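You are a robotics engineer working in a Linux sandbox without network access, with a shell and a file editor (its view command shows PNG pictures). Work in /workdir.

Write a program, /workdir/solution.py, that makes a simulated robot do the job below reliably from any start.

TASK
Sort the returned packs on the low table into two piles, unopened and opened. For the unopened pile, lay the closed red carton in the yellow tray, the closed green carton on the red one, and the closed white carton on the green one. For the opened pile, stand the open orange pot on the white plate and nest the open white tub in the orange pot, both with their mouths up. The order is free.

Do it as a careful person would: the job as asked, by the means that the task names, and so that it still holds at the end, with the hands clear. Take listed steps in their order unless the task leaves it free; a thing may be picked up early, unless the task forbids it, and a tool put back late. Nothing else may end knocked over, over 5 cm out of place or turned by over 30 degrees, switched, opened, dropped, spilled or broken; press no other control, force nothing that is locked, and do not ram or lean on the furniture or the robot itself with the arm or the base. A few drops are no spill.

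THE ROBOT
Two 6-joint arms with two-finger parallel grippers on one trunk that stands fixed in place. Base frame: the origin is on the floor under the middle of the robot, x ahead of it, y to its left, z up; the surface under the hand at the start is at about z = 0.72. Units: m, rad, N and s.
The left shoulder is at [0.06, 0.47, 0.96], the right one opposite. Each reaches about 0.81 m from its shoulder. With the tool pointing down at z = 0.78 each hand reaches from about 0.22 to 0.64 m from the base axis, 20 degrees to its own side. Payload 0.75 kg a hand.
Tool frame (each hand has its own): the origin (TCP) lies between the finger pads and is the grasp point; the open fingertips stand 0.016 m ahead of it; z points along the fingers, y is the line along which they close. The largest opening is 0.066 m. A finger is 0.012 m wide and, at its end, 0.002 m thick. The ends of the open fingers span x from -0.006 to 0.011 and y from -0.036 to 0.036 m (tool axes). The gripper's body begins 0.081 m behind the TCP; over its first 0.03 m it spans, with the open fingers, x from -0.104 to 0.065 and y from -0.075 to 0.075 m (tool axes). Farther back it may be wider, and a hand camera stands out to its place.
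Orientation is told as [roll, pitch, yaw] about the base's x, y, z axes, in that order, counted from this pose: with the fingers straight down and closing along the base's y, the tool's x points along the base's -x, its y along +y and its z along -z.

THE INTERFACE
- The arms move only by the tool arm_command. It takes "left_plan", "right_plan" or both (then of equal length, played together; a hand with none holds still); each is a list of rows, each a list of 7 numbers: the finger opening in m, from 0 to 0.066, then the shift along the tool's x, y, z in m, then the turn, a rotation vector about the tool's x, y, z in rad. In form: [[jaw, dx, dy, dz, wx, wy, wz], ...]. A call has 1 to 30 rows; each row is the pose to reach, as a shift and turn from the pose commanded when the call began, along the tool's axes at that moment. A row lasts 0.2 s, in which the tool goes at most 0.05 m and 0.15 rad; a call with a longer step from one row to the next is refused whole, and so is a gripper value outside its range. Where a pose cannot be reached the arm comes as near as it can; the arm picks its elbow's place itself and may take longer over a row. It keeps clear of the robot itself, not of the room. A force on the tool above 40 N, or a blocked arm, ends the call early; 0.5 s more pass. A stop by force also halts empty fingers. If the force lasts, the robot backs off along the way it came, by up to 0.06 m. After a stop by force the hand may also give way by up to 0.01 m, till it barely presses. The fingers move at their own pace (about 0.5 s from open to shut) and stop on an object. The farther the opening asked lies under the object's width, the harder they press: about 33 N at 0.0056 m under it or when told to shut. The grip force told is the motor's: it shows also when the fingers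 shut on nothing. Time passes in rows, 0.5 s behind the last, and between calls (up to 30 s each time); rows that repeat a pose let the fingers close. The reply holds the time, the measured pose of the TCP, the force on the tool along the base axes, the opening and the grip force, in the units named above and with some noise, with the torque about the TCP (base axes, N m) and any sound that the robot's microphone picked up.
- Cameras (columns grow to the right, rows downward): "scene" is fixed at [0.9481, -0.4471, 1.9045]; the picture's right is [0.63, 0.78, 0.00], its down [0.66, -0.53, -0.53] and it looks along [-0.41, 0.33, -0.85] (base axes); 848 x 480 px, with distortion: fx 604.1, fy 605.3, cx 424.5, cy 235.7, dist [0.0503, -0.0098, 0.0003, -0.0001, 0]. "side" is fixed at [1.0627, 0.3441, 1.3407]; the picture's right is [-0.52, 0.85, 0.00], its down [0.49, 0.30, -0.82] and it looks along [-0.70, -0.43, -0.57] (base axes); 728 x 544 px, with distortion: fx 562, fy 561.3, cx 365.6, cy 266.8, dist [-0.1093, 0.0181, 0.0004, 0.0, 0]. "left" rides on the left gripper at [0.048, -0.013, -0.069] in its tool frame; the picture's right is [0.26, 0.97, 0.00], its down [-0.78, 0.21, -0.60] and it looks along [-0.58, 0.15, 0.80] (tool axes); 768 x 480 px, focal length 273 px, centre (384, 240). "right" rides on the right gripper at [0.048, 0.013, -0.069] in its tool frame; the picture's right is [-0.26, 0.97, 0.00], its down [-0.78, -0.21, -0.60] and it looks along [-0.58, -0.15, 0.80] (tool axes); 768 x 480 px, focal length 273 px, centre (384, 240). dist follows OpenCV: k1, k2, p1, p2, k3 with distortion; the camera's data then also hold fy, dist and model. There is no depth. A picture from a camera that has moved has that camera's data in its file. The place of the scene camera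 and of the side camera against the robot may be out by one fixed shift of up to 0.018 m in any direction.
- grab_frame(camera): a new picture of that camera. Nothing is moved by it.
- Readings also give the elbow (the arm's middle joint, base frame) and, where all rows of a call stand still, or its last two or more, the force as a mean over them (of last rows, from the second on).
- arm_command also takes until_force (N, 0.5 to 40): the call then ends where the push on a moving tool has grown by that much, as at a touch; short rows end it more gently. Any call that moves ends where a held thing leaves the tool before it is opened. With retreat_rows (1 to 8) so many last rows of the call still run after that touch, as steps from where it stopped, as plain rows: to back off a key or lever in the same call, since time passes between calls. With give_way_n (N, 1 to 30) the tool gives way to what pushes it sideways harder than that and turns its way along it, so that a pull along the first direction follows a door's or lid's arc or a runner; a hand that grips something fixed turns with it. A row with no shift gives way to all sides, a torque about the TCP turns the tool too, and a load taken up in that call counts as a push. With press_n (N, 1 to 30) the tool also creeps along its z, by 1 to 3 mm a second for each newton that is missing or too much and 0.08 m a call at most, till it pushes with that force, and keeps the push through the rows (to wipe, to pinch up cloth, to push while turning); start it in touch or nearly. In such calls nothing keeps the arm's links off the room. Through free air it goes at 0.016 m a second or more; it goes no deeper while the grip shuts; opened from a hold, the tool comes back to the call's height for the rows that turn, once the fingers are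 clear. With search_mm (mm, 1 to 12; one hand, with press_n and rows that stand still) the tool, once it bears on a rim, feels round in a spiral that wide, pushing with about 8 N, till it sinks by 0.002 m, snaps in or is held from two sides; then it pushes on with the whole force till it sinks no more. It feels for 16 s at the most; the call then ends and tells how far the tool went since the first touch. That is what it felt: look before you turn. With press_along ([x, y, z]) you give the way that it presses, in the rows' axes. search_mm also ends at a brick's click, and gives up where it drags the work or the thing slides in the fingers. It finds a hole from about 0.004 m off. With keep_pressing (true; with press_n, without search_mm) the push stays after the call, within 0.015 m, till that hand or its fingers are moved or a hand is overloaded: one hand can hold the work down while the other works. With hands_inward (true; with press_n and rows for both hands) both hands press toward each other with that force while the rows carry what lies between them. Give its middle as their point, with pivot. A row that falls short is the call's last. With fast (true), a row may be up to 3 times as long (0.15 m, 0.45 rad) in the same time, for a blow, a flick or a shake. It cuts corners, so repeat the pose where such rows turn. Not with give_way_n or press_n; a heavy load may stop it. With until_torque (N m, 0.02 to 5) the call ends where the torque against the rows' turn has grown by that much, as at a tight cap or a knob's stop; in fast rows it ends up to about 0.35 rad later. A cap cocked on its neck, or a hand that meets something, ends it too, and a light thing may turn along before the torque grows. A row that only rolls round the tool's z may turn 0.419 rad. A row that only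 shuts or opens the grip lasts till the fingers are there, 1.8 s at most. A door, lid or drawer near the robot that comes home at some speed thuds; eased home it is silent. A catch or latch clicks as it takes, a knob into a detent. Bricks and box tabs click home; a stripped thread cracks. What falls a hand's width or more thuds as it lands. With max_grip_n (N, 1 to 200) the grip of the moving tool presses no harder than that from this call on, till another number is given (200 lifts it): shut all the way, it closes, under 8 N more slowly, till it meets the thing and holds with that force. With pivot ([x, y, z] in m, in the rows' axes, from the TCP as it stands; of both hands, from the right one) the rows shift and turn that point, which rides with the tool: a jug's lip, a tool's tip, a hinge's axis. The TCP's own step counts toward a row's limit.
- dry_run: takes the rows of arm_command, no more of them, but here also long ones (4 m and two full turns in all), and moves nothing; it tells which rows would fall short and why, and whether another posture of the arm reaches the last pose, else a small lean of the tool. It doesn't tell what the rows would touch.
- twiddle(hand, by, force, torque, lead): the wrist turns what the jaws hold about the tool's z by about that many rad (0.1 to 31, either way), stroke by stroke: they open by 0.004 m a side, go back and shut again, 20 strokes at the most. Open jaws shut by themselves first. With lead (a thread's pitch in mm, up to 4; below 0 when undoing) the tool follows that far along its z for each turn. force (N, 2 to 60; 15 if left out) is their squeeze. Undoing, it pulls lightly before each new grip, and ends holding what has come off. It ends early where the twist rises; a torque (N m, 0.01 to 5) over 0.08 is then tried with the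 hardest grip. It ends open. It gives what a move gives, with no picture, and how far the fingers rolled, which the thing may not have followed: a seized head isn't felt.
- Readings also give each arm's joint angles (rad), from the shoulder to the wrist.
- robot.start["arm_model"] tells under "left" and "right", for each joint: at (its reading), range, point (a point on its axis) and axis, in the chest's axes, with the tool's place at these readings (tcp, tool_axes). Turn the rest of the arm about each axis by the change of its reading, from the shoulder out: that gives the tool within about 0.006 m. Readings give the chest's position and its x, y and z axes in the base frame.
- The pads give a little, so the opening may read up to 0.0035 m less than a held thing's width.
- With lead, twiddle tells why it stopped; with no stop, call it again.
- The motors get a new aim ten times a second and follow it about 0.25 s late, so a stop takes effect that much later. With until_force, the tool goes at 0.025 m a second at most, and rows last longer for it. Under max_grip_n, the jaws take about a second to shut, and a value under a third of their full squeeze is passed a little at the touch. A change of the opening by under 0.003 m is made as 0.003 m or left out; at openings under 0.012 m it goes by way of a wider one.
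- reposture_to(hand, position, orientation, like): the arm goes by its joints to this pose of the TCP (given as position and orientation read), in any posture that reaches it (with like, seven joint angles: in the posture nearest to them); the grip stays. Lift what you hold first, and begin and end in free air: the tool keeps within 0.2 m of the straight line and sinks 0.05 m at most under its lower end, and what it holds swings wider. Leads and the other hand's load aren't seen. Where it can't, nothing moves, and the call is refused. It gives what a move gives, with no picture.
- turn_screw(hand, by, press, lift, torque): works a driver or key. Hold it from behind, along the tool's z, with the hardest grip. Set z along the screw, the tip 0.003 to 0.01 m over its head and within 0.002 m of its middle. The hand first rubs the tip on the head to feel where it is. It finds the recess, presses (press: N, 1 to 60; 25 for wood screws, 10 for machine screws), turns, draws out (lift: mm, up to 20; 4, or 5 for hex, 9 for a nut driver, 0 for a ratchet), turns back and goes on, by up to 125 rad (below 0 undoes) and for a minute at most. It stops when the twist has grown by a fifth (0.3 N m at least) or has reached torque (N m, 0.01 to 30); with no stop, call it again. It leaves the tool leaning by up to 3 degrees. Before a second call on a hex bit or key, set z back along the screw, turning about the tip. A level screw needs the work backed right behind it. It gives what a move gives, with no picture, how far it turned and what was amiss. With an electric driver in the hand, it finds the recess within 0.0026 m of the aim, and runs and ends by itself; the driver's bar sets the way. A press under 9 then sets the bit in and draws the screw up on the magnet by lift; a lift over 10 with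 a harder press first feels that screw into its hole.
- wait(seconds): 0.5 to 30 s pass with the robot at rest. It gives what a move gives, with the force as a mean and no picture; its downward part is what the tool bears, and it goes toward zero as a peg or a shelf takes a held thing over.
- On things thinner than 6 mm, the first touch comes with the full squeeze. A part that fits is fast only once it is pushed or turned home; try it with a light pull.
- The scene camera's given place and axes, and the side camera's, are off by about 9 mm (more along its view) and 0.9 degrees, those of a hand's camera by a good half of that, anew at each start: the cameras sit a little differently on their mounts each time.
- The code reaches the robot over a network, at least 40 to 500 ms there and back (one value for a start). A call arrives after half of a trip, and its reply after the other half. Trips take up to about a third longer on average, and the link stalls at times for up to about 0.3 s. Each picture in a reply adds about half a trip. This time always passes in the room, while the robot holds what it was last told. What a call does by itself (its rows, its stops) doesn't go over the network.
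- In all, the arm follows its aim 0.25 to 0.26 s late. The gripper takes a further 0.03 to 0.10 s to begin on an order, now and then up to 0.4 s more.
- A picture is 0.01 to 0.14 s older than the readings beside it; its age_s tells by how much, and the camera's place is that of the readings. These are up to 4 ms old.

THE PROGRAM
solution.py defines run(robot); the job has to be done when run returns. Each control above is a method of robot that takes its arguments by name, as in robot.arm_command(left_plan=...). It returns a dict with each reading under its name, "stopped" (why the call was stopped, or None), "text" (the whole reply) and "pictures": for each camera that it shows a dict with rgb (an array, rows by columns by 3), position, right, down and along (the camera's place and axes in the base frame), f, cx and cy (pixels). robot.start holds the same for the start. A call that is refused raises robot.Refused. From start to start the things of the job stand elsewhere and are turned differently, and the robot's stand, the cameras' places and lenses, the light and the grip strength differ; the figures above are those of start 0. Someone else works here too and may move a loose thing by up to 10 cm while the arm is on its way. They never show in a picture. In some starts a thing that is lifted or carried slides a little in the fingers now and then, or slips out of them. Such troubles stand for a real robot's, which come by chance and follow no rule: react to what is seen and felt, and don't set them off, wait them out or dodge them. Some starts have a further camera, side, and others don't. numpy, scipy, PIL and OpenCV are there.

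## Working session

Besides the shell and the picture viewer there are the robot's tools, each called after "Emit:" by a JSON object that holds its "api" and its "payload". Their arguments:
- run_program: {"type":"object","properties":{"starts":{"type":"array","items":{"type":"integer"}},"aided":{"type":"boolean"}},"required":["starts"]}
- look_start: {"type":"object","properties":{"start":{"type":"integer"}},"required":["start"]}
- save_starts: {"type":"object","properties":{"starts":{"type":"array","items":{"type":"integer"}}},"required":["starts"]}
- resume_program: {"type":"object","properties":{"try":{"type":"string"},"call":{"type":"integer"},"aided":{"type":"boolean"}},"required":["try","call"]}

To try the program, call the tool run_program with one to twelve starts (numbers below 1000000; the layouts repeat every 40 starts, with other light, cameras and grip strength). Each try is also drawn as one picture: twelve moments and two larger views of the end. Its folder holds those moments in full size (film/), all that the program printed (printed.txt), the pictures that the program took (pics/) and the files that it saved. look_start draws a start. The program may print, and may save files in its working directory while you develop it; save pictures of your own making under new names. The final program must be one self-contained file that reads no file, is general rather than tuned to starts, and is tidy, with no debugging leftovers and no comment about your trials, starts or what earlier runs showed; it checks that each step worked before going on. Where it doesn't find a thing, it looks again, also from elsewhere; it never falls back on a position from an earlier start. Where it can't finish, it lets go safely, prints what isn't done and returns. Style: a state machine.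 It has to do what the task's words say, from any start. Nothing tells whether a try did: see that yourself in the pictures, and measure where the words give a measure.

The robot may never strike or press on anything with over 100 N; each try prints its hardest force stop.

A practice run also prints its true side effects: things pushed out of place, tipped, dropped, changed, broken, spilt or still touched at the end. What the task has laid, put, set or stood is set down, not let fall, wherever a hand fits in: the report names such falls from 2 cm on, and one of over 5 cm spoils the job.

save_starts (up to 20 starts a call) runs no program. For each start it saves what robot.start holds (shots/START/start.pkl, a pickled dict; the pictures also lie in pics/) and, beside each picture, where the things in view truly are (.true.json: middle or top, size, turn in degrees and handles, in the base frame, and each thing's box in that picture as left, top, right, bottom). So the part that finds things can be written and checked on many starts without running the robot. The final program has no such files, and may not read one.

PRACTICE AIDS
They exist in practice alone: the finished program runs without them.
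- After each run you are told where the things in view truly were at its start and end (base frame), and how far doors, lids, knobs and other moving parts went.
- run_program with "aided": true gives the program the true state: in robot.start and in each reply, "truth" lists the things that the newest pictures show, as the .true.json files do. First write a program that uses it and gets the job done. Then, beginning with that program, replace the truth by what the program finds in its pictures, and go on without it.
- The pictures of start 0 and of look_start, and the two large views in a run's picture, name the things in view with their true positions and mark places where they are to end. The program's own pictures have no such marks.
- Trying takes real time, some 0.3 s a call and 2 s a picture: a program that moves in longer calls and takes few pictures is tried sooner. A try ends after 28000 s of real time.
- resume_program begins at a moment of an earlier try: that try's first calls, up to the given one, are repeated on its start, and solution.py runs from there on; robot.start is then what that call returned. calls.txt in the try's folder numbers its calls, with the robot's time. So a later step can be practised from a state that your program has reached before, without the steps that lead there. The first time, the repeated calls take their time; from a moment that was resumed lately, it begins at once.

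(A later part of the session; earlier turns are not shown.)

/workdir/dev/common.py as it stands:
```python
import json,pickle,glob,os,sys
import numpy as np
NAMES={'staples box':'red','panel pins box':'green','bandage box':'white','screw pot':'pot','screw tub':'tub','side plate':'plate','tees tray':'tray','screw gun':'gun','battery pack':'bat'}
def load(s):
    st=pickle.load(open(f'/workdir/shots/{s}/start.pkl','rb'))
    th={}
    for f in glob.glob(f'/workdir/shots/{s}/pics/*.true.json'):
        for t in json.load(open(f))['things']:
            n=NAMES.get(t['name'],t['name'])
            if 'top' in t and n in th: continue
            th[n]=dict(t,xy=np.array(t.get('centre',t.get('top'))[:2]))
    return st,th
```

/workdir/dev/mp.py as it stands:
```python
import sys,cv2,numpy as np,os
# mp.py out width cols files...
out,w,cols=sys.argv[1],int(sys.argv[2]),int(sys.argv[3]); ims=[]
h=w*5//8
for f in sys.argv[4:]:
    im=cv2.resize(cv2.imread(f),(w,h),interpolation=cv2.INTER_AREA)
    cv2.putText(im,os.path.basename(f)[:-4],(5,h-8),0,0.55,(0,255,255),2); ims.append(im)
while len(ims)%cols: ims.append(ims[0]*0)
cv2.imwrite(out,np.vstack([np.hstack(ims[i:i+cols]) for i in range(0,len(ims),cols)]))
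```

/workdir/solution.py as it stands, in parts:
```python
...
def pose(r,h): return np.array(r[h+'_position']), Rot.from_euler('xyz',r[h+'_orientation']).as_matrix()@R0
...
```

View /tmp/a.jpg

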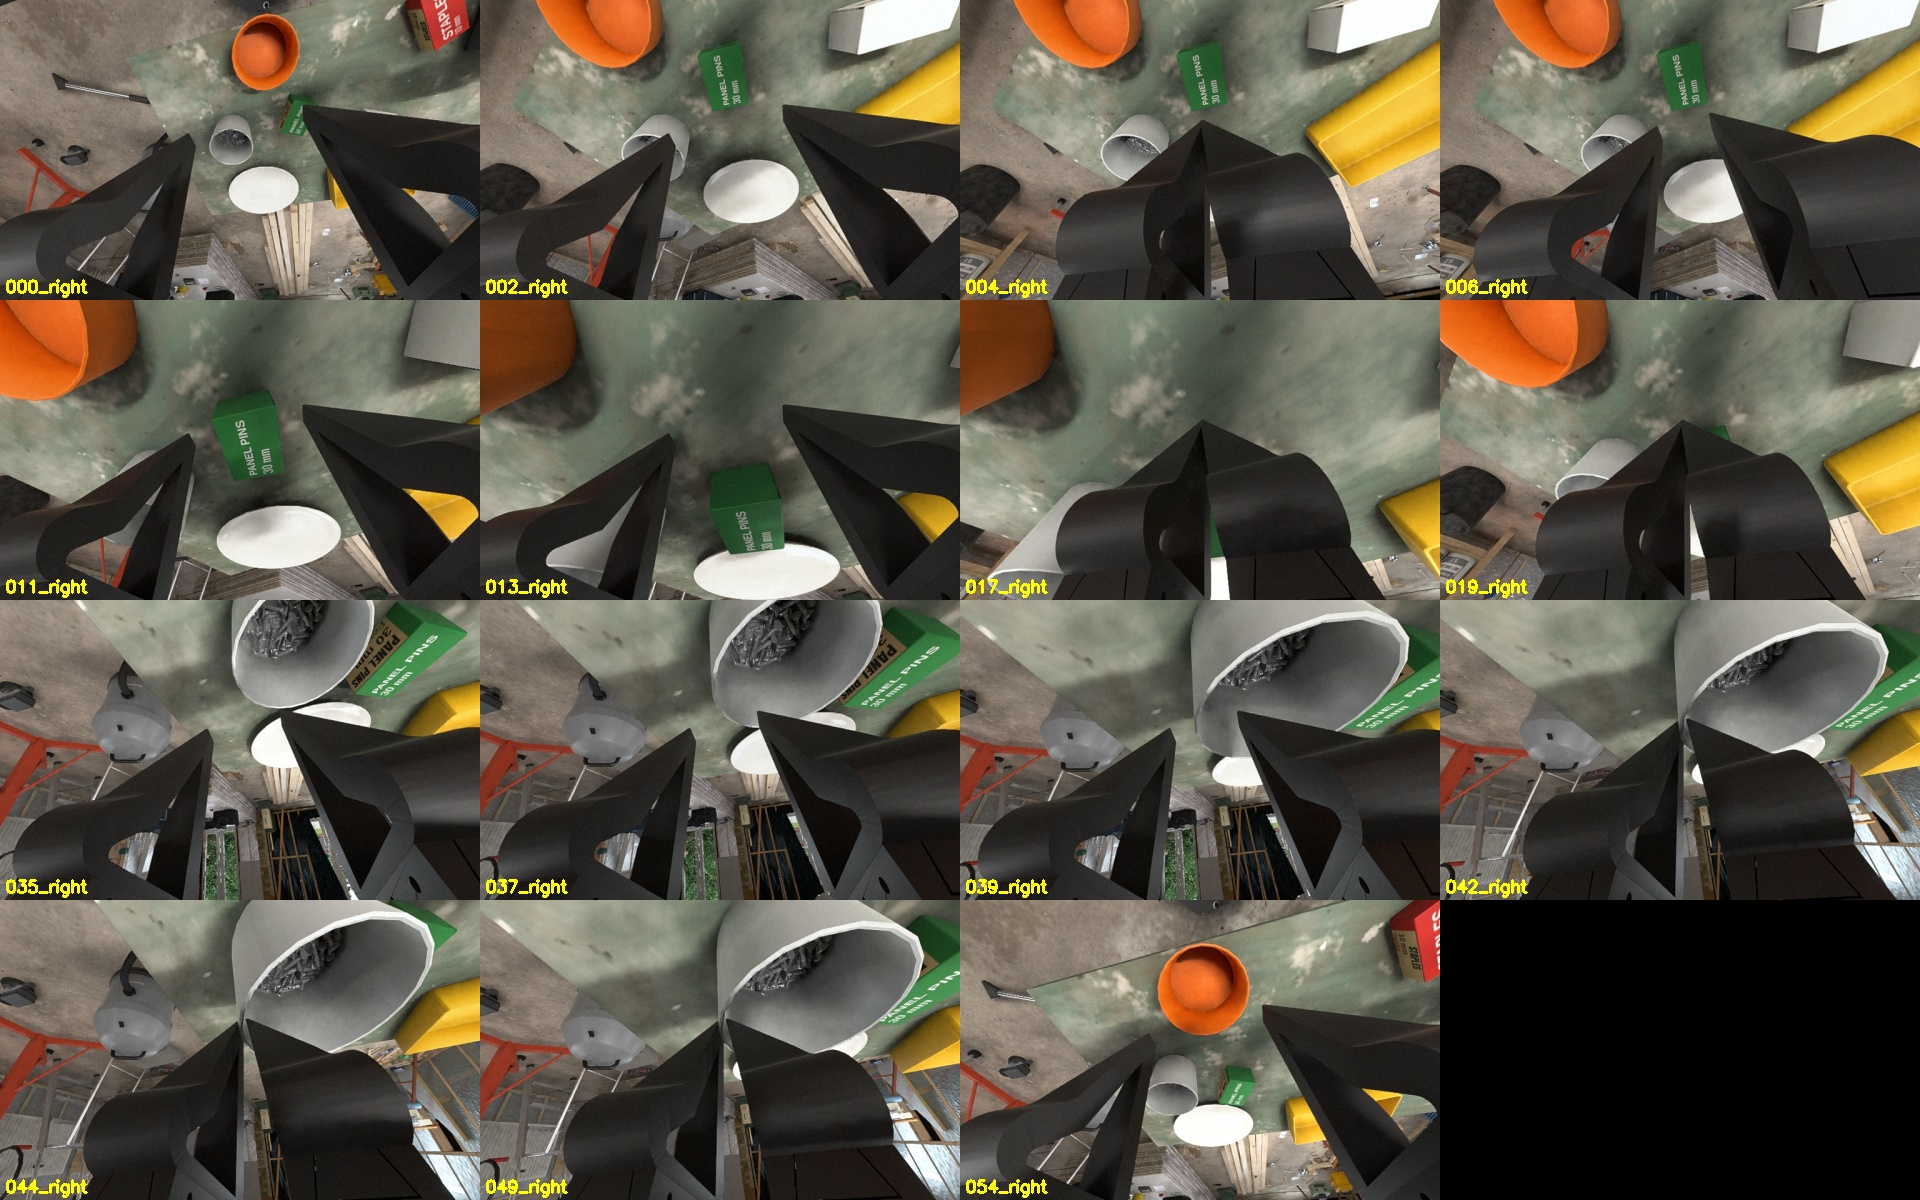

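```bash
cd /workdir
python3 - <<'E'
import sys; sys.path.insert(0,'dev')
from common import *
import cv2
tiles=[]
for name in ['screw pot','screw tub','side plate','tees tray','screw gun']:
    c=[]
    for s in range(40):
        for cam in('scene','side'):
            pj=json.load(open(f'shots/{s}/pics/000_{cam}.json'))
            for t in json.load(open(f'shots/{s}/pics/000_{cam}.true.json'))['things']:
                if t['name']==name and 'box' in t:
                    b=t['box']; d=np.array(pj['position'])-t['centre']; el=d[2]/np.linalg.norm(d)
                    c.append((pj['f']/np.linalg.norm(d)*(1.1-el),s,cam,b))
    c.sort(reverse=True); row=[]
    for _,s,cam,b in c[:4]:
        im=cv2.imread(f'shots/{s}/pics/000_{cam}.png'); cx,cy=(b[0]+b[2])/2,(b[1]+b[3])/2; r=int(max(b[2]-b[0],b[3]-b[1])*1.15)
        row.append(cv2.resize(cv2.getRectSubPix(im,(r,r),(cx,cy)),(280,280),interpolation=cv2.INTER_CUBIC))
    tiles.append(np.vstack(row))
cv2.imwrite('/tmp/a.jpg',np.hstack(tiles))
E
```

```text
(no output)
```

View /tmp/a.jpg

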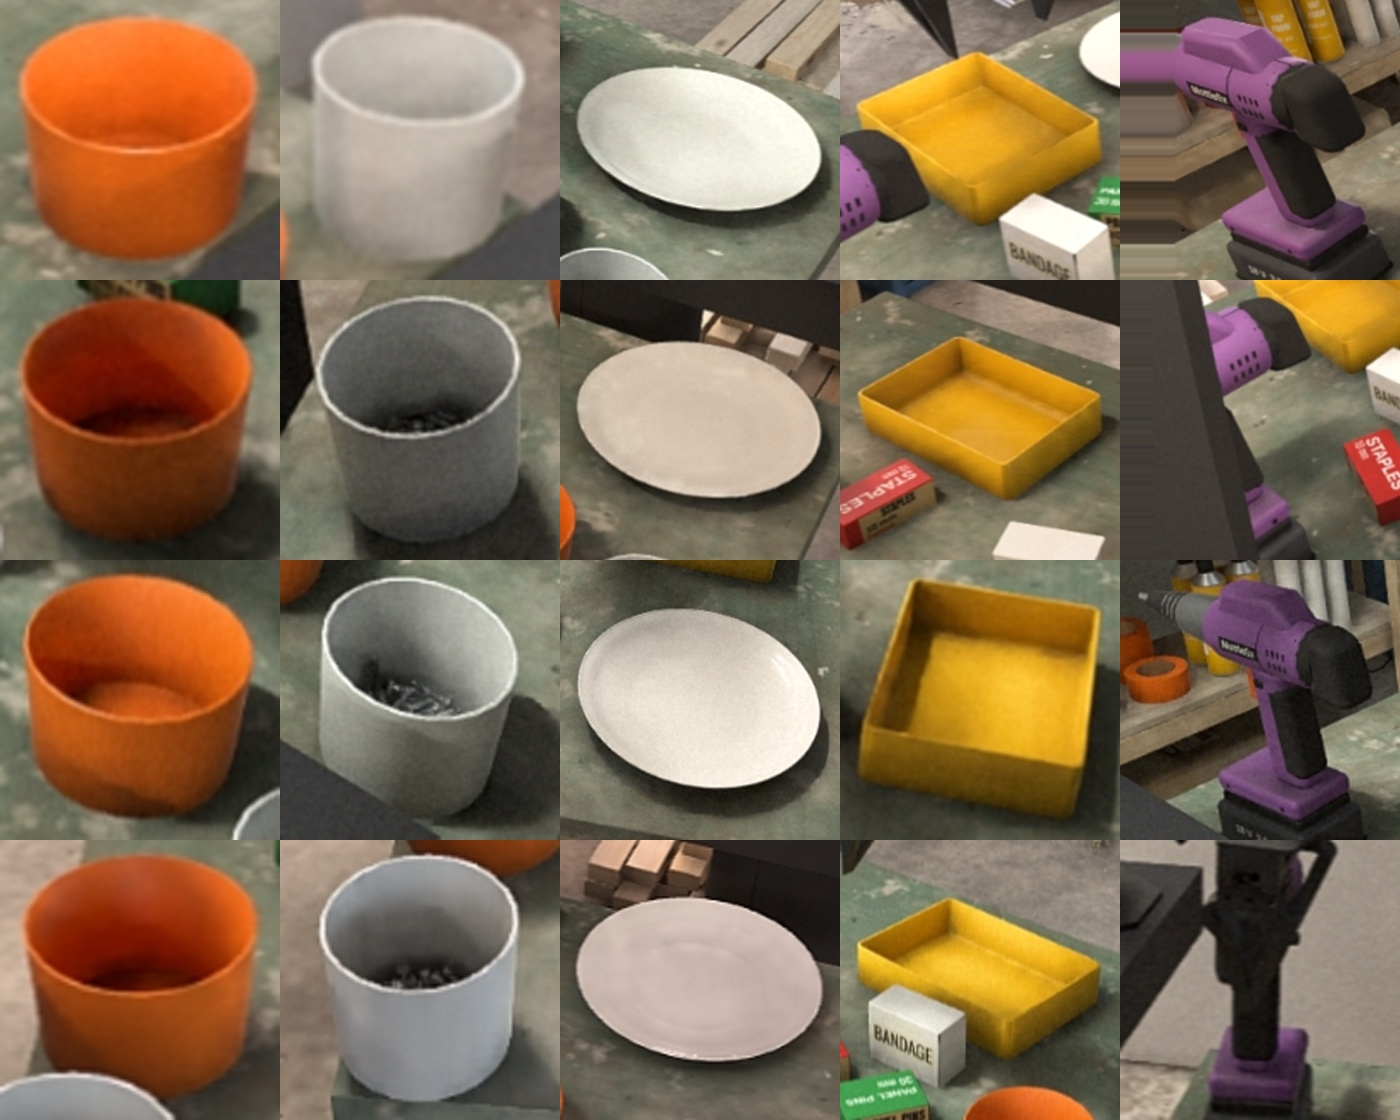

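```bash
cd /workdir; python3 - <<'E'
import cv2,numpy as np
P='runs/003_start0/pics/'
a=cv2.imread(P+'044_right.png')[0:300,320:720]; b=cv2.imread(P+'054_right.png')[50:250,260:526]
c=cv2.imread(P+'011_right.png'); d=cv2.imread(P+'006_right.png')
g=lambda x:(255*(x/255.)**0.55).astype(np.uint8)
cv2.imwrite('/tmp/a.jpg',np.vstack([np.hstack([cv2.resize(a,(768,576),interpolation=cv2.INTER_CUBIC),cv2.resize(b,(768,576),interpolation=cv2.INTER_CUBIC)]),np.hstack([g(c),g(d)])]))
E
cat > dev/col.py <<'E'
from common import *
import cv2
def proj(p,X):
    c=(X-p['position'])@np.array([p['right'],p['down'],p['along']]).T
    x=c[:,:2]/c[:,2:]; k=p.get('dist',np.zeros(5)); r=(x**2).sum(1,keepdims=True)
    return x*(1+k[0]*r+k[1]*r*r)*[p['f'],p.get('fy',p['f'])]+[p['cx'],p['cy']]
out={}
for s in range(40):
    st,th=load(s)
    for cam in('scene','side'):
        im=st['pictures'][cam]['rgb']; hsv=cv2.cvtColor(cv2.GaussianBlur(im,(0,0),0.8).astype(np.float32)/255,cv2.COLOR_RGB2HSV)
        for t in json.load(open(f'/workdir/shots/{s}/pics/000_{cam}.true.json'))['things']:
            if t['name'] in NAMES and 'box' in t:
                l,tp,r,b=t['box']; w,h=r-l,b-tp
                px=hsv[tp+h//4:b-h//4,l+w//4:r-w//4].reshape(-1,3).copy()
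                if len(px)==0: continue
                px[:,0]=(px[:,0]+30)%360-30
                out.setdefault(NAMES[t['name']],[]).append(np.median(px,0))
        X=np.c_[np.random.uniform(.3,.6,2000),np.random.uniform(-.2,.2,2000),np.full(2000,.72)]
        u=proj(st['pictures'][cam],X).astype(int); u=u[(u>0).all(1)&(u[:,0]<im.shape[1])&(u[:,1]<im.shape[0])]
        out.setdefault('table',[]).append(np.median(hsv[u[:,1],u[:,0]],0))
np.set_printoptions(precision=2,suppress=True,linewidth=200)
for k,v in out.items(): print(k,*np.percentile(np.array(v),[0,5,50,95,100],axis=0).T)
E
cd dev; python3 col.py
```

```text
red [1.21 2.76 5.15 7.96 9.82] [0.35 0.5  0.62 0.72 0.75] [0.44 0.54 0.72 0.87 0.96]
green [ 87.63 104.56 118.32 126.87 131.16] [0.31 0.38 0.45 0.51 0.53] [0.31 0.38 0.54 0.67 0.78]
white [ 11.25  22.19  37.5   60.   145.33] [0.   0.03 0.12 0.24 0.3 ] [0.47 0.51 0.78 0.99 1.  ]
pot [12.22 12.65 17.75 21.16 22.09] [0.71 0.81 0.91 0.97 0.98] [0.31 0.37 0.53 0.76 0.85]
tub [  0.    20.94  38.79 108.6  240.  ] [0.02 0.03 0.1  0.19 0.24] [0.14 0.17 0.35 0.71 0.8 ]
gun [ 20.    27.98  44.32 303.33 312.2 ] [0.1  0.16 0.28 0.37 0.39] [0.1  0.13 0.44 0.58 0.63]
bat [  0.    24.   214.29 308.45 312.77] [0.04 0.08 0.21 0.37 0.38] [0.12 0.14 0.22 0.37 0.5 ]
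plate [  6.67  15.85  33.76  54.57 200.  ] [0.   0.04 0.12 0.21 0.24] [0.65 0.74 0.87 1.   1.  ]
table [34.29 37.38 46.9  65.23 99.  ] [0.12 0.14 0.2  0.29 0.35] [0.33 0.35 0.46 0.57 0.62]
tray [35.78 36.52 39.85 43.32 46.82] [0.66 0.69 0.85 0.91 0.92] [0.57 0.62 0.83 0.98 1.  ]
```

View /tmp/a.jpg

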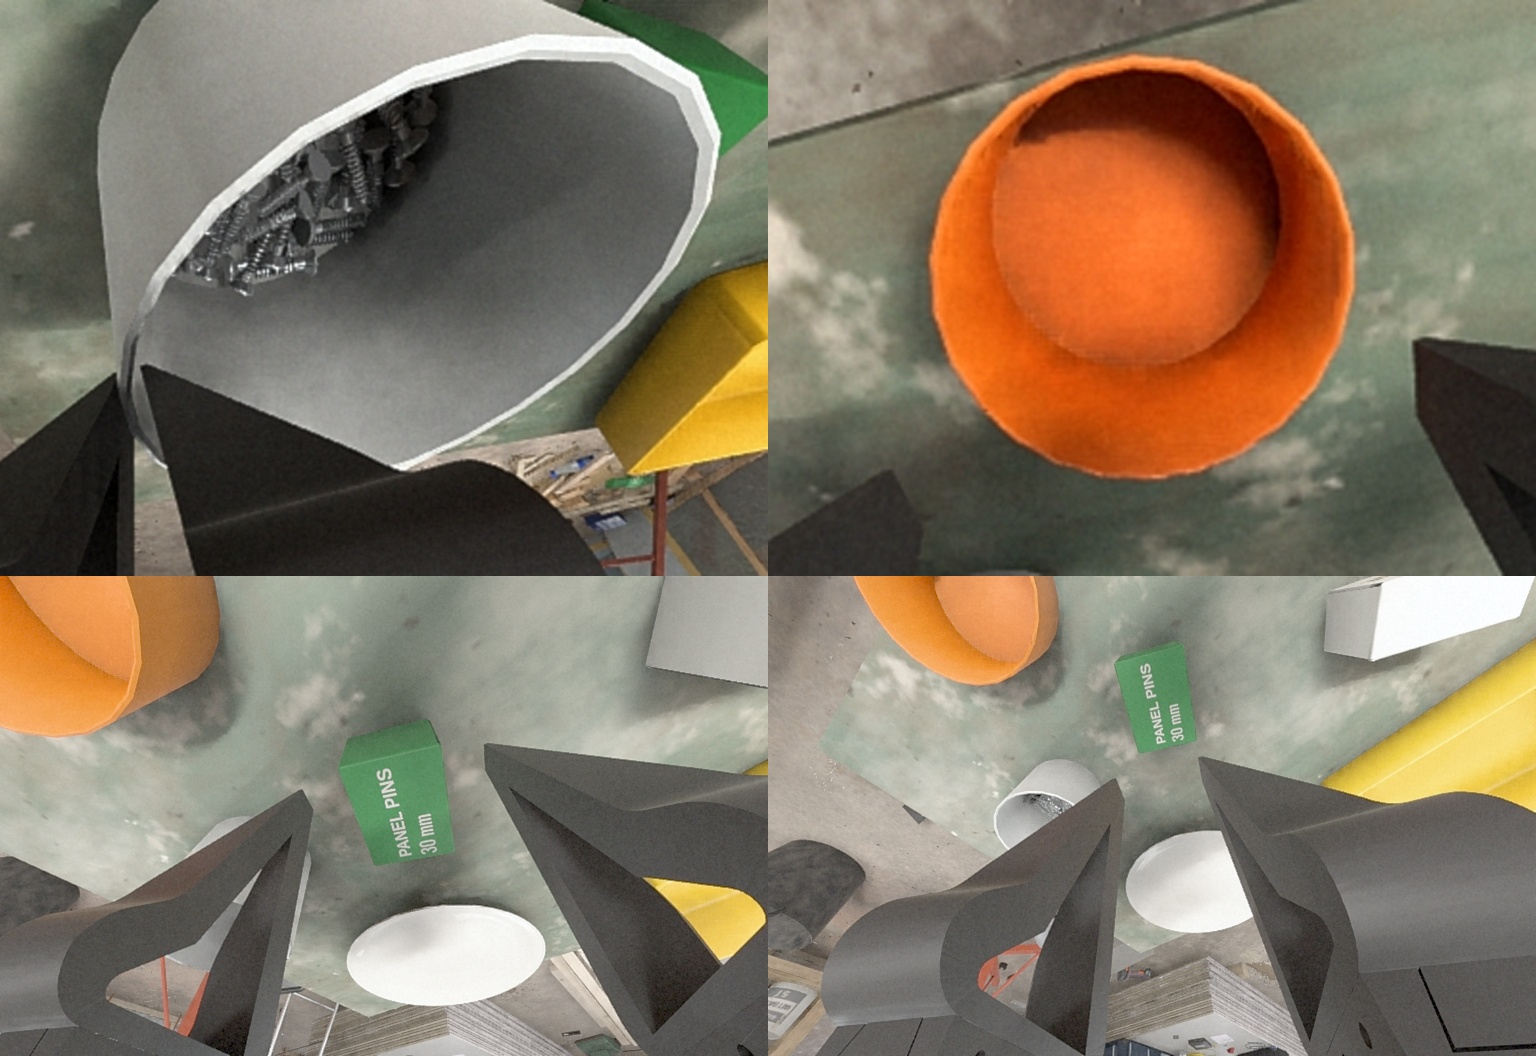

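```bash
cd /workdir; mkdir -p dev/parts
cat > dev/fing0.py <<'E'
import cv2,numpy as np,pickle
from common import *
from scipy.spatial.transform import Rotation as Rot
from scipy.ndimage import map_coordinates
from scipy.optimize import least_squares
np.set_printoptions(precision=4,suppress=True,linewidth=200)
R0=np.diag([-1.,1,-1])
for h in('left','right'):
    ms=[]
    for s in range(40):
        st,_=load(s); p=st['pictures'][h]; R=Rot.from_euler('xyz',st[h+'_orientation']).as_matrix()@R0
        ms.append(np.r_[R.T@(p['position']-st[h+'_position']),R.T@p['right'],R.T@p['down'],R.T@p['along'],p['f'],p['cx'],p['cy'],p['rgb'].shape[:2]])
    print(h,np.mean(ms,0),np.std(ms,0))
m=np.mean(ms,0); C=m[:3]; Rc=m[3:12].reshape(3,3).T; f=m[12]
log=pickle.load(open('../runs/003_start0/log.pkl','rb'))
ims={0.066:log[0],0.0:log[1],0.0299:log[2]}
def pr(X):
    c=(X-C)@Rc; return c[...,:2]/c[...,2:]*f+[384,240]
for g in ims:
    for sg in(-1,1): print(g,sg,pr(np.array([[x,sg*g/2,z] for x,z in((0.006,0.016),(-0.006,0.016),(0,0),(0.011,0))])).round().tolist())
t=[]
for g,r in ims.items():
    im=r['pictures']['right']['rgb'][:,:,::-1]; im=(255*(im/255.)**0.5).astype(np.uint8)
    im=cv2.resize(im[140:480,130:730],None,fx=1.5,fy=1.5,interpolation=cv2.INTER_CUBIC)
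    for sg in(-1,1):
        for u in pr(np.array([[x,sg*g/2,z] for x,z in((0.006,0.016),(-0.006,0.016),(0,0))])): cv2.circle(im,tuple(((u-[130,140])*1.5).astype(int)),2,(0,0,255),-1)
    t.append(im)
cv2.imwrite('/tmp/a.jpg',np.hstack([t[0],t[2]]))
E
cd dev; python3 fing0.py
```

```text
left [  0.0477  -0.0126  -0.069    0.256    0.9667  -0.0001  -0.7757   0.2053  -0.5967  -0.5768   0.1528   0.8024 272.7    384.     240.     480.     768.    ] [0.0003 0.0004 0.0002 0.0013 0.0003 0.0011 0.0007 0.001  0.0009 0.0009 0.0014 0.0007 0.     0.     0.     0.     0.    ]
right [  0.0477   0.0127  -0.0694  -0.2562   0.9666  -0.0003  -0.7757  -0.2058  -0.5966  -0.5767  -0.1526   0.8026 272.7    384.     240.     480.     768.    ] [0.0007 0.0005 0.0007 0.0012 0.0003 0.0011 0.0007 0.0011 0.0008 0.0008 0.0012 0.0006 0.     0.     0.     0.     0.    ]
0.066 -1 [[292.0, 215.0], [306.0, 240.0], [287.0, 255.0], [271.0, 229.0]]
0.066 1 [[476.0, 171.0], [478.0, 202.0], [492.0, 211.0], [491.0, 177.0]]
0.0 -1 [[379.0, 194.0], [388.0, 222.0], [384.0, 234.0], [374.0, 204.0]]
0.0 1 [[379.0, 194.0], [388.0, 222.0], [384.0, 234.0], [374.0, 204.0]]
0.0299 -1 [[339.0, 204.0], [350.0, 231.0], [339.0, 244.0], [326.0, 216.0]]
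0.0299 1 [[422.0, 184.0], [428.0, 213.0], [431.0, 224.0], [425.0, 192.0]]
```

View /tmp/a.jpg

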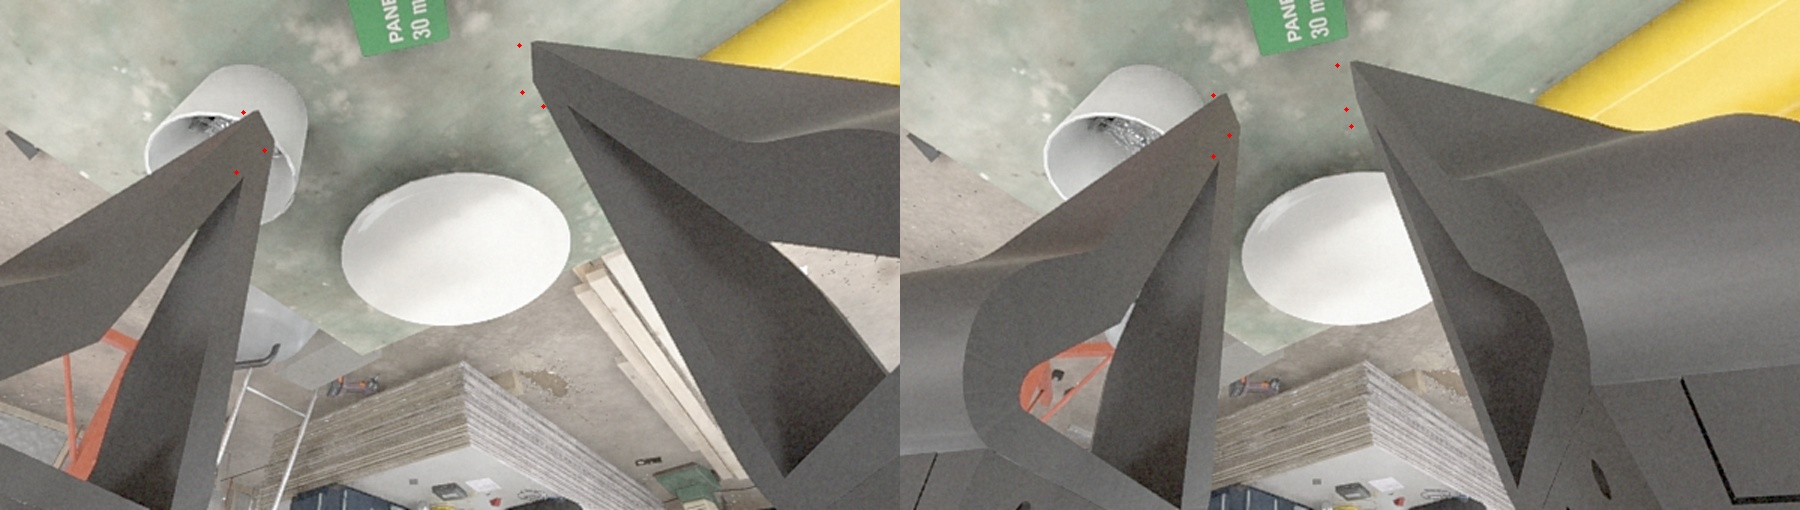

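```bash
cd /workdir/dev; cat > fing1.py <<'E'
import cv2,numpy as np,pickle
from common import *
from scipy.spatial.transform import Rotation as Rot
from scipy.ndimage import map_coordinates
from scipy.optimize import least_squares
from scipy.sparse import lil_matrix
np.set_printoptions(precision=4,suppress=True,linewidth=200)
def mount(h):
    s=1 if h=='right' else -1
    R=np.array([[-.256*s,.9667,0],[-.7757,-.2055*s,-.5967],[-.5768,-.1527*s,.8025]]).T
    return np.array([.0477,.0126*s,-.069]),Rot.from_matrix(R).as_matrix()
def pr(X,h,e):
    C,R=mount(h); R=Rot.from_rotvec(e[3:]).as_matrix()@R
    c=(X-C-e[:3])@R; return c[...,:2]/c[...,2:]*272.7+[383.5,239.5]
def model(m,g):
    A=[m[0],m[1],m[2]];B=[m[3],m[4],m[5]];C=[m[6],m[7],-0.022];D=[m[8],m[9],-0.05]
    out=[]
    for s in(-1,1):
        P=np.array([A,B,C,D]); P[:,1]=s*(P[:,1]+g/2); out+=[P[[0,1]],P[[0,2]],P[[1,3]]]
    return np.array(out)
obs={0.066:[[(303,214),(313,236)],[(303,214),(140,322)],[(313,236),(272,480)],[(485,167),(485,193)],[(485,167),(700,192)],[(485,193),(650,480)]],
0.0299:[[(347,202),(356,224)],[(347,202),(200,310)],[(356,224),(350,480)],[(431,180),(432,203)],[(431,180),(580,218)],[(432,203),(535,480)]]}
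def ld(L,u):
    t=L[1]-L[0]; t=t/np.linalg.norm(t); return (u-L[0])@[-t[1],t[0]]
m0=np.array([.005,0,.016,-.005,0,.016,.02,.02,-.02,0])
def f(x):
    r=[]
    for g,o in obs.items():
        L=pr(model(x[:10],g),'right',x[10:])
        for l,u in zip(L,o): r+=list(ld(l,np.array(u,float)))
    return np.r_[r,x[10:13]/.003,x[13:]/.006,(x[:10]-m0)/.02]
x=least_squares(f,np.r_[m0,np.zeros(6)]).x; print(x); m=x[:10]
data=[]
for s in range(40):
    st,_=load(s)
    for h in('left','right'): data.append((s,h,0.066,st['pictures'][h]['rgb']))
sign=[-1,1,-1,1,-1,1]
def meas(im,L,K):
    out=[]
    for l,sg,n in zip(L,sign,[6,25,25]*2):
        t=np.linspace(.15,.85,n) if n==6 else np.linspace(.04,1,n)
        u=l[0]+t[:,None]*(l[1]-l[0]); d=l[1]-l[0]; d/=np.linalg.norm(d); nn=np.array([-d[1],d[0]])*sg
        k=np.arange(-K-1,K+1.01,.25); P=u[:,None]+k[None,:,None]*nn
        v=map_coordinates(im,[P[...,1],P[...,0]],order=1,mode='nearest'); g=v[:,8:]-v[:,:-8]
        g=g*(v[:,:-8]<90)/(np.minimum.accumulate(v,1)[:,:-8]*0+1)
        i=g.argmax(1); ok=g.max(1)>8
        out.append((u+k[4:-4][i][:,None]*nn)[ok])
    return out
E=np.zeros((80,6)); ims=[cv2.GaussianBlur(d[3].max(2).astype(np.float32),(0,0),.8) for d in data]
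def res(m,e,d,o): 
    L=pr(model(m,d[2]),d[1],e); return np.concatenate([ld(l,u) for l,u in zip(L,o)])
for it in range(5):
    O=[]
    for i,d in enumerate(data):
        for K in((24,12,6,3) if it==0 else (6,3)):
            o=meas(np.minimum(ims[i],75) if K>6 else ims[i],pr(model(m,d[2]),d[1],E[i]),K)
            E[i]=least_squares(lambda e:np.r_[res(m,e,d,o)/(K/4),e[:3]/.006,e[3:]/.006],E[i],loss='cauchy' if K<10 else 'soft_l1',x_scale=.003).x
        O.append(o)
    def F(x):
        out=[]
        for i in range(80):
            e=x[10+6*i:16+6*i]; r=res(x[:10],e,data[i],O[i]); out.append(np.r_[r/np.sqrt(1+(r/1.0)**2),e[:3]/.003,e[3:]/.006])
        return out
    x=np.r_[m,E.ravel()]; ns=[len(r) for r in F(x)]; S=lil_matrix((sum(ns),len(x))); S[:,:10]=1; a=0
    for i,n in enumerate(ns): S[a:a+n,10+6*i:16+6*i]=1; a+=n
    from scipy.optimize._numdiff import approx_derivative
    for _ in range(4):
        G=lambda x:np.concatenate(F(x)); J=approx_derivative(G,x,sparsity=S,abs_step=1e-6).toarray(); x=x-np.linalg.solve(J.T@J,J.T@G(x))
    m=x[:10]; E=x[10:].reshape(80,6).copy(); print(it,m,E.std(0),np.percentile([np.median(abs(r[:-6])) for r in F(x)],[50,90,100]))
print(E[1]); log=pickle.load(open('../runs/003_start0/log.pkl','rb'))
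for g,r in{0.066:log[0],0.0299:log[2]}.items():
    im=cv2.GaussianBlur(r['pictures']['right']['rgb'].max(2).astype(np.float32),(0,0),.8)
    L=pr(model(m,g),'right',E[1]); print(g,[np.round(np.median(ld(l,u)),2) for l,u in zip(L,meas(im,L,6))])
pickle.dump(E,open('mounts.pkl','wb'))
E
time python3 fing1.py
```

```text
[ 0.0046  0.0006  0.0195 -0.0032 -0.0008  0.0156  0.0127  0.0183 -0.0212  0.003   0.0002 -0.004  -0.     -0.0163  0.      0.0118]
0 [ 0.0145 -0.0048  0.0023  0.0067 -0.0053  0.0009  0.0196  0.005  -0.0112 -0.0006] [0.0031 0.0039 0.0045 0.0034 0.0032 0.0045] [0.7583 0.9965 0.9988]
1 [ 0.0183 -0.008  -0.0059  0.011  -0.0084 -0.007   0.0216 -0.0008 -0.0043 -0.0041] [0.0028 0.0044 0.0043 0.0049 0.0036 0.0107] [0.1846 0.3253 0.9665]
2 [ 0.019  -0.0086 -0.0074  0.0118 -0.0089 -0.0083  0.0219 -0.0019 -0.0029 -0.0048] [0.0028 0.0046 0.0045 0.0046 0.0035 0.0104] [0.2004 0.3153 0.8424]
3 [ 0.0189 -0.0083 -0.0071  0.0116 -0.0087 -0.0079  0.0219 -0.0016 -0.0033 -0.0046] [0.0028 0.0044 0.0044 0.0044 0.0035 0.0103] [0.2141 0.3236 0.8372]
4 [ 0.019  -0.0084 -0.0074  0.0118 -0.0088 -0.0083  0.0219 -0.0018 -0.003  -0.0047] [0.0028 0.0044 0.0045 0.0044 0.0035 0.0101] [0.2097 0.3625 0.8542]
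[ 0.0027 -0.0044 -0.0035  0.008   0.0002  0.0112]
0.066 [np.float64(0.12), np.float64(-0.25), np.float64(0.0), np.float64(-0.25), np.float64(-0.25), np.float64(0.0)]
0.0299 [np.float64(nan), np.float64(6.0), np.float64(4.0), np.float64(nan), np.float64(nan), np.float64(4.5)]
numpy/_core/fromnumeric.py:3860: RuntimeWarning: Mean of empty slice.
  return _methods._mean(a, axis=axis, dtype=dtype,
numpy/_core/_methods.py:144: RuntimeWarning: invalid value encountered in scalar divide
  ret = ret.dtype.type(ret / rcount)

real	0m19.661s
user	0m21.507s
sys	0m0.547s
```

```bash
cd /workdir/dev; python3 - <<'E'
s=open('fing1.py').read()
s=s.replace("A=[m[0],m[1],m[2]];B=[m[3],m[4],m[5]];C=[m[6],m[7],-0.022];D=[m[8],m[9],-0.05]","A=[m[0],0,m[2]];B=[m[3],0,m[5]];C=[m[6],m[7],-0.022];D=[m[8],0,-0.05]")
s=s.replace("J.T@J,","J.T@J+np.eye(len(x)),")
open('fing1.py','w').write(s)
E
python3 fing1.py; python3 -c "
import pickle,numpy as np
np.set_printoptions(precision=1,suppress=True)
E=pickle.load(open('mounts.pkl','rb')); print(E[::2].mean(0)*1e3,E[1::2].mean(0)*1e3,abs(E).max(0)*1e3)"
```

```text
[ 0.0052 -0.      0.018  -0.0051  0.      0.0182  0.0129  0.0172 -0.0144  0.      0.     -0.0058 -0.     -0.0306  0.      0.0011]
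0 [ 0.0083 -0.      0.016  -0.0023  0.      0.0166  0.0182  0.0096 -0.0119  0.    ] [0.0033 0.0035 0.0054 0.0169 0.0061 0.0101] [0.3194 0.5896 0.958 ]
1 [ 0.0088 -0.      0.0149 -0.0017  0.      0.0152  0.0189  0.0076 -0.0124  0.    ] [0.0032 0.0037 0.0056 0.0219 0.0075 0.01  ] [0.2831 0.469  0.8854]
2 [ 0.0089 -0.      0.0147 -0.0015  0.      0.015   0.0191  0.0072 -0.0125  0.    ] [0.0032 0.0037 0.0056 0.0225 0.0075 0.0103] [0.2785 0.4464 0.8549]
3 [ 0.0089 -0.      0.0147 -0.0015  0.      0.015   0.0191  0.0072 -0.0125  0.    ] [0.0032 0.0037 0.0056 0.0226 0.0076 0.0103] [0.2858 0.448  0.8476]
4 [ 0.0089 -0.      0.0147 -0.0015  0.      0.0151  0.0191  0.0072 -0.0125  0.    ] [0.0032 0.0037 0.0055 0.0226 0.0076 0.0103] [0.2781 0.4304 0.8877]
[ 0.0027 -0.004  -0.0041 -0.0139  0.0074  0.0056]
0.066 [np.float64(0.25), np.float64(-0.25), np.float64(-0.25), np.float64(0.13), np.float64(0.0), np.float64(0.0)]
0.0299 [np.float64(0.75), np.float64(1.75), np.float64(-2.25), np.float64(0.75), np.float64(-3.5), np.float64(-3.5)]
[ 0.6  2.2 -0.2 22.4  0.7  2.4] [ -0.6  -3.1   0.2 -19.6  -0.7  -0.2] [ 8.8  7.8 17.7 40.2 17.6 36.2]
```

```bash
cd /workdir; cat > solution.py <<'E'
import numpy as np, pickle, time
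from scipy.spatial.transform import Rotation as Rot
R0=np.diag([-1.,1,-1])
def pose(r,h): return np.array(r[h+'_position']), Rot.from_euler('xyz',r[h+'_orientation']).as_matrix()@R0
def run(robot):
    log=[]; last=[robot.start]
    cmd={h:pose(robot.start,h) for h in('left','right')}
    def go(h,p,R,jaw,step=0.03,hold=1,**kw):
        p0,Ra=cmd[h]; d=Ra.T@(np.array(p)-p0); w=Rot.from_matrix(Ra.T@R).as_rotvec()
        n=int(max(1,np.ceil(np.linalg.norm(d)/step),np.ceil(np.linalg.norm(w)/0.12)))
        rows=[[jaw,*(d*min(1,k/n)),*(w*min(1,k/n))] for k in range(1,n+1+hold)]
        r=robot.arm_command(**{h+'_plan':[[float(x) for x in q] for q in rows]},**kw)
        cmd[h]=(np.array(p),R); last[0]=r
        print(h,np.round((pose(r,h)[0]-p)*1000,1),r['stopped'],r[h+'_joint angles'])
    def snap(c):
        r=robot.grab_frame(camera=c); log.append((c,{k:v for k,v in last[0].items() if k!='pictures'},r))
    def ori(yaw,tilt=0): return Rot.from_euler('yz',[-tilt,yaw],degrees=True).as_matrix()@R0
    for h in cmd:
        for g in (0.045,0.025,0.0):
            go(h,*cmd[h],g); snap(h)
    go('left',[0.33,0.15,1.08],ori(0),0.066); go('left',[0.45,0.3,1.08],ori(0),0.066); snap('left')
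    h='right'
    for p,yaw,tilt in(([.4,-.15,.95],0,0),([.4,-.15,.89],0,0),([.4,-.15,.95],0,0),([.4,-.1,.92],60,0),([.45,-.15,.90],-50,0),([.5,-.15,.92],10,20),([.6,-.1,.92],30,10),([.38,0,.92],50,20)):
        go(h,p,ori(yaw,tilt),0.066); snap(h)
    pickle.dump(log,open('log.pkl','wb'))
E
```

```text
(no output)
```

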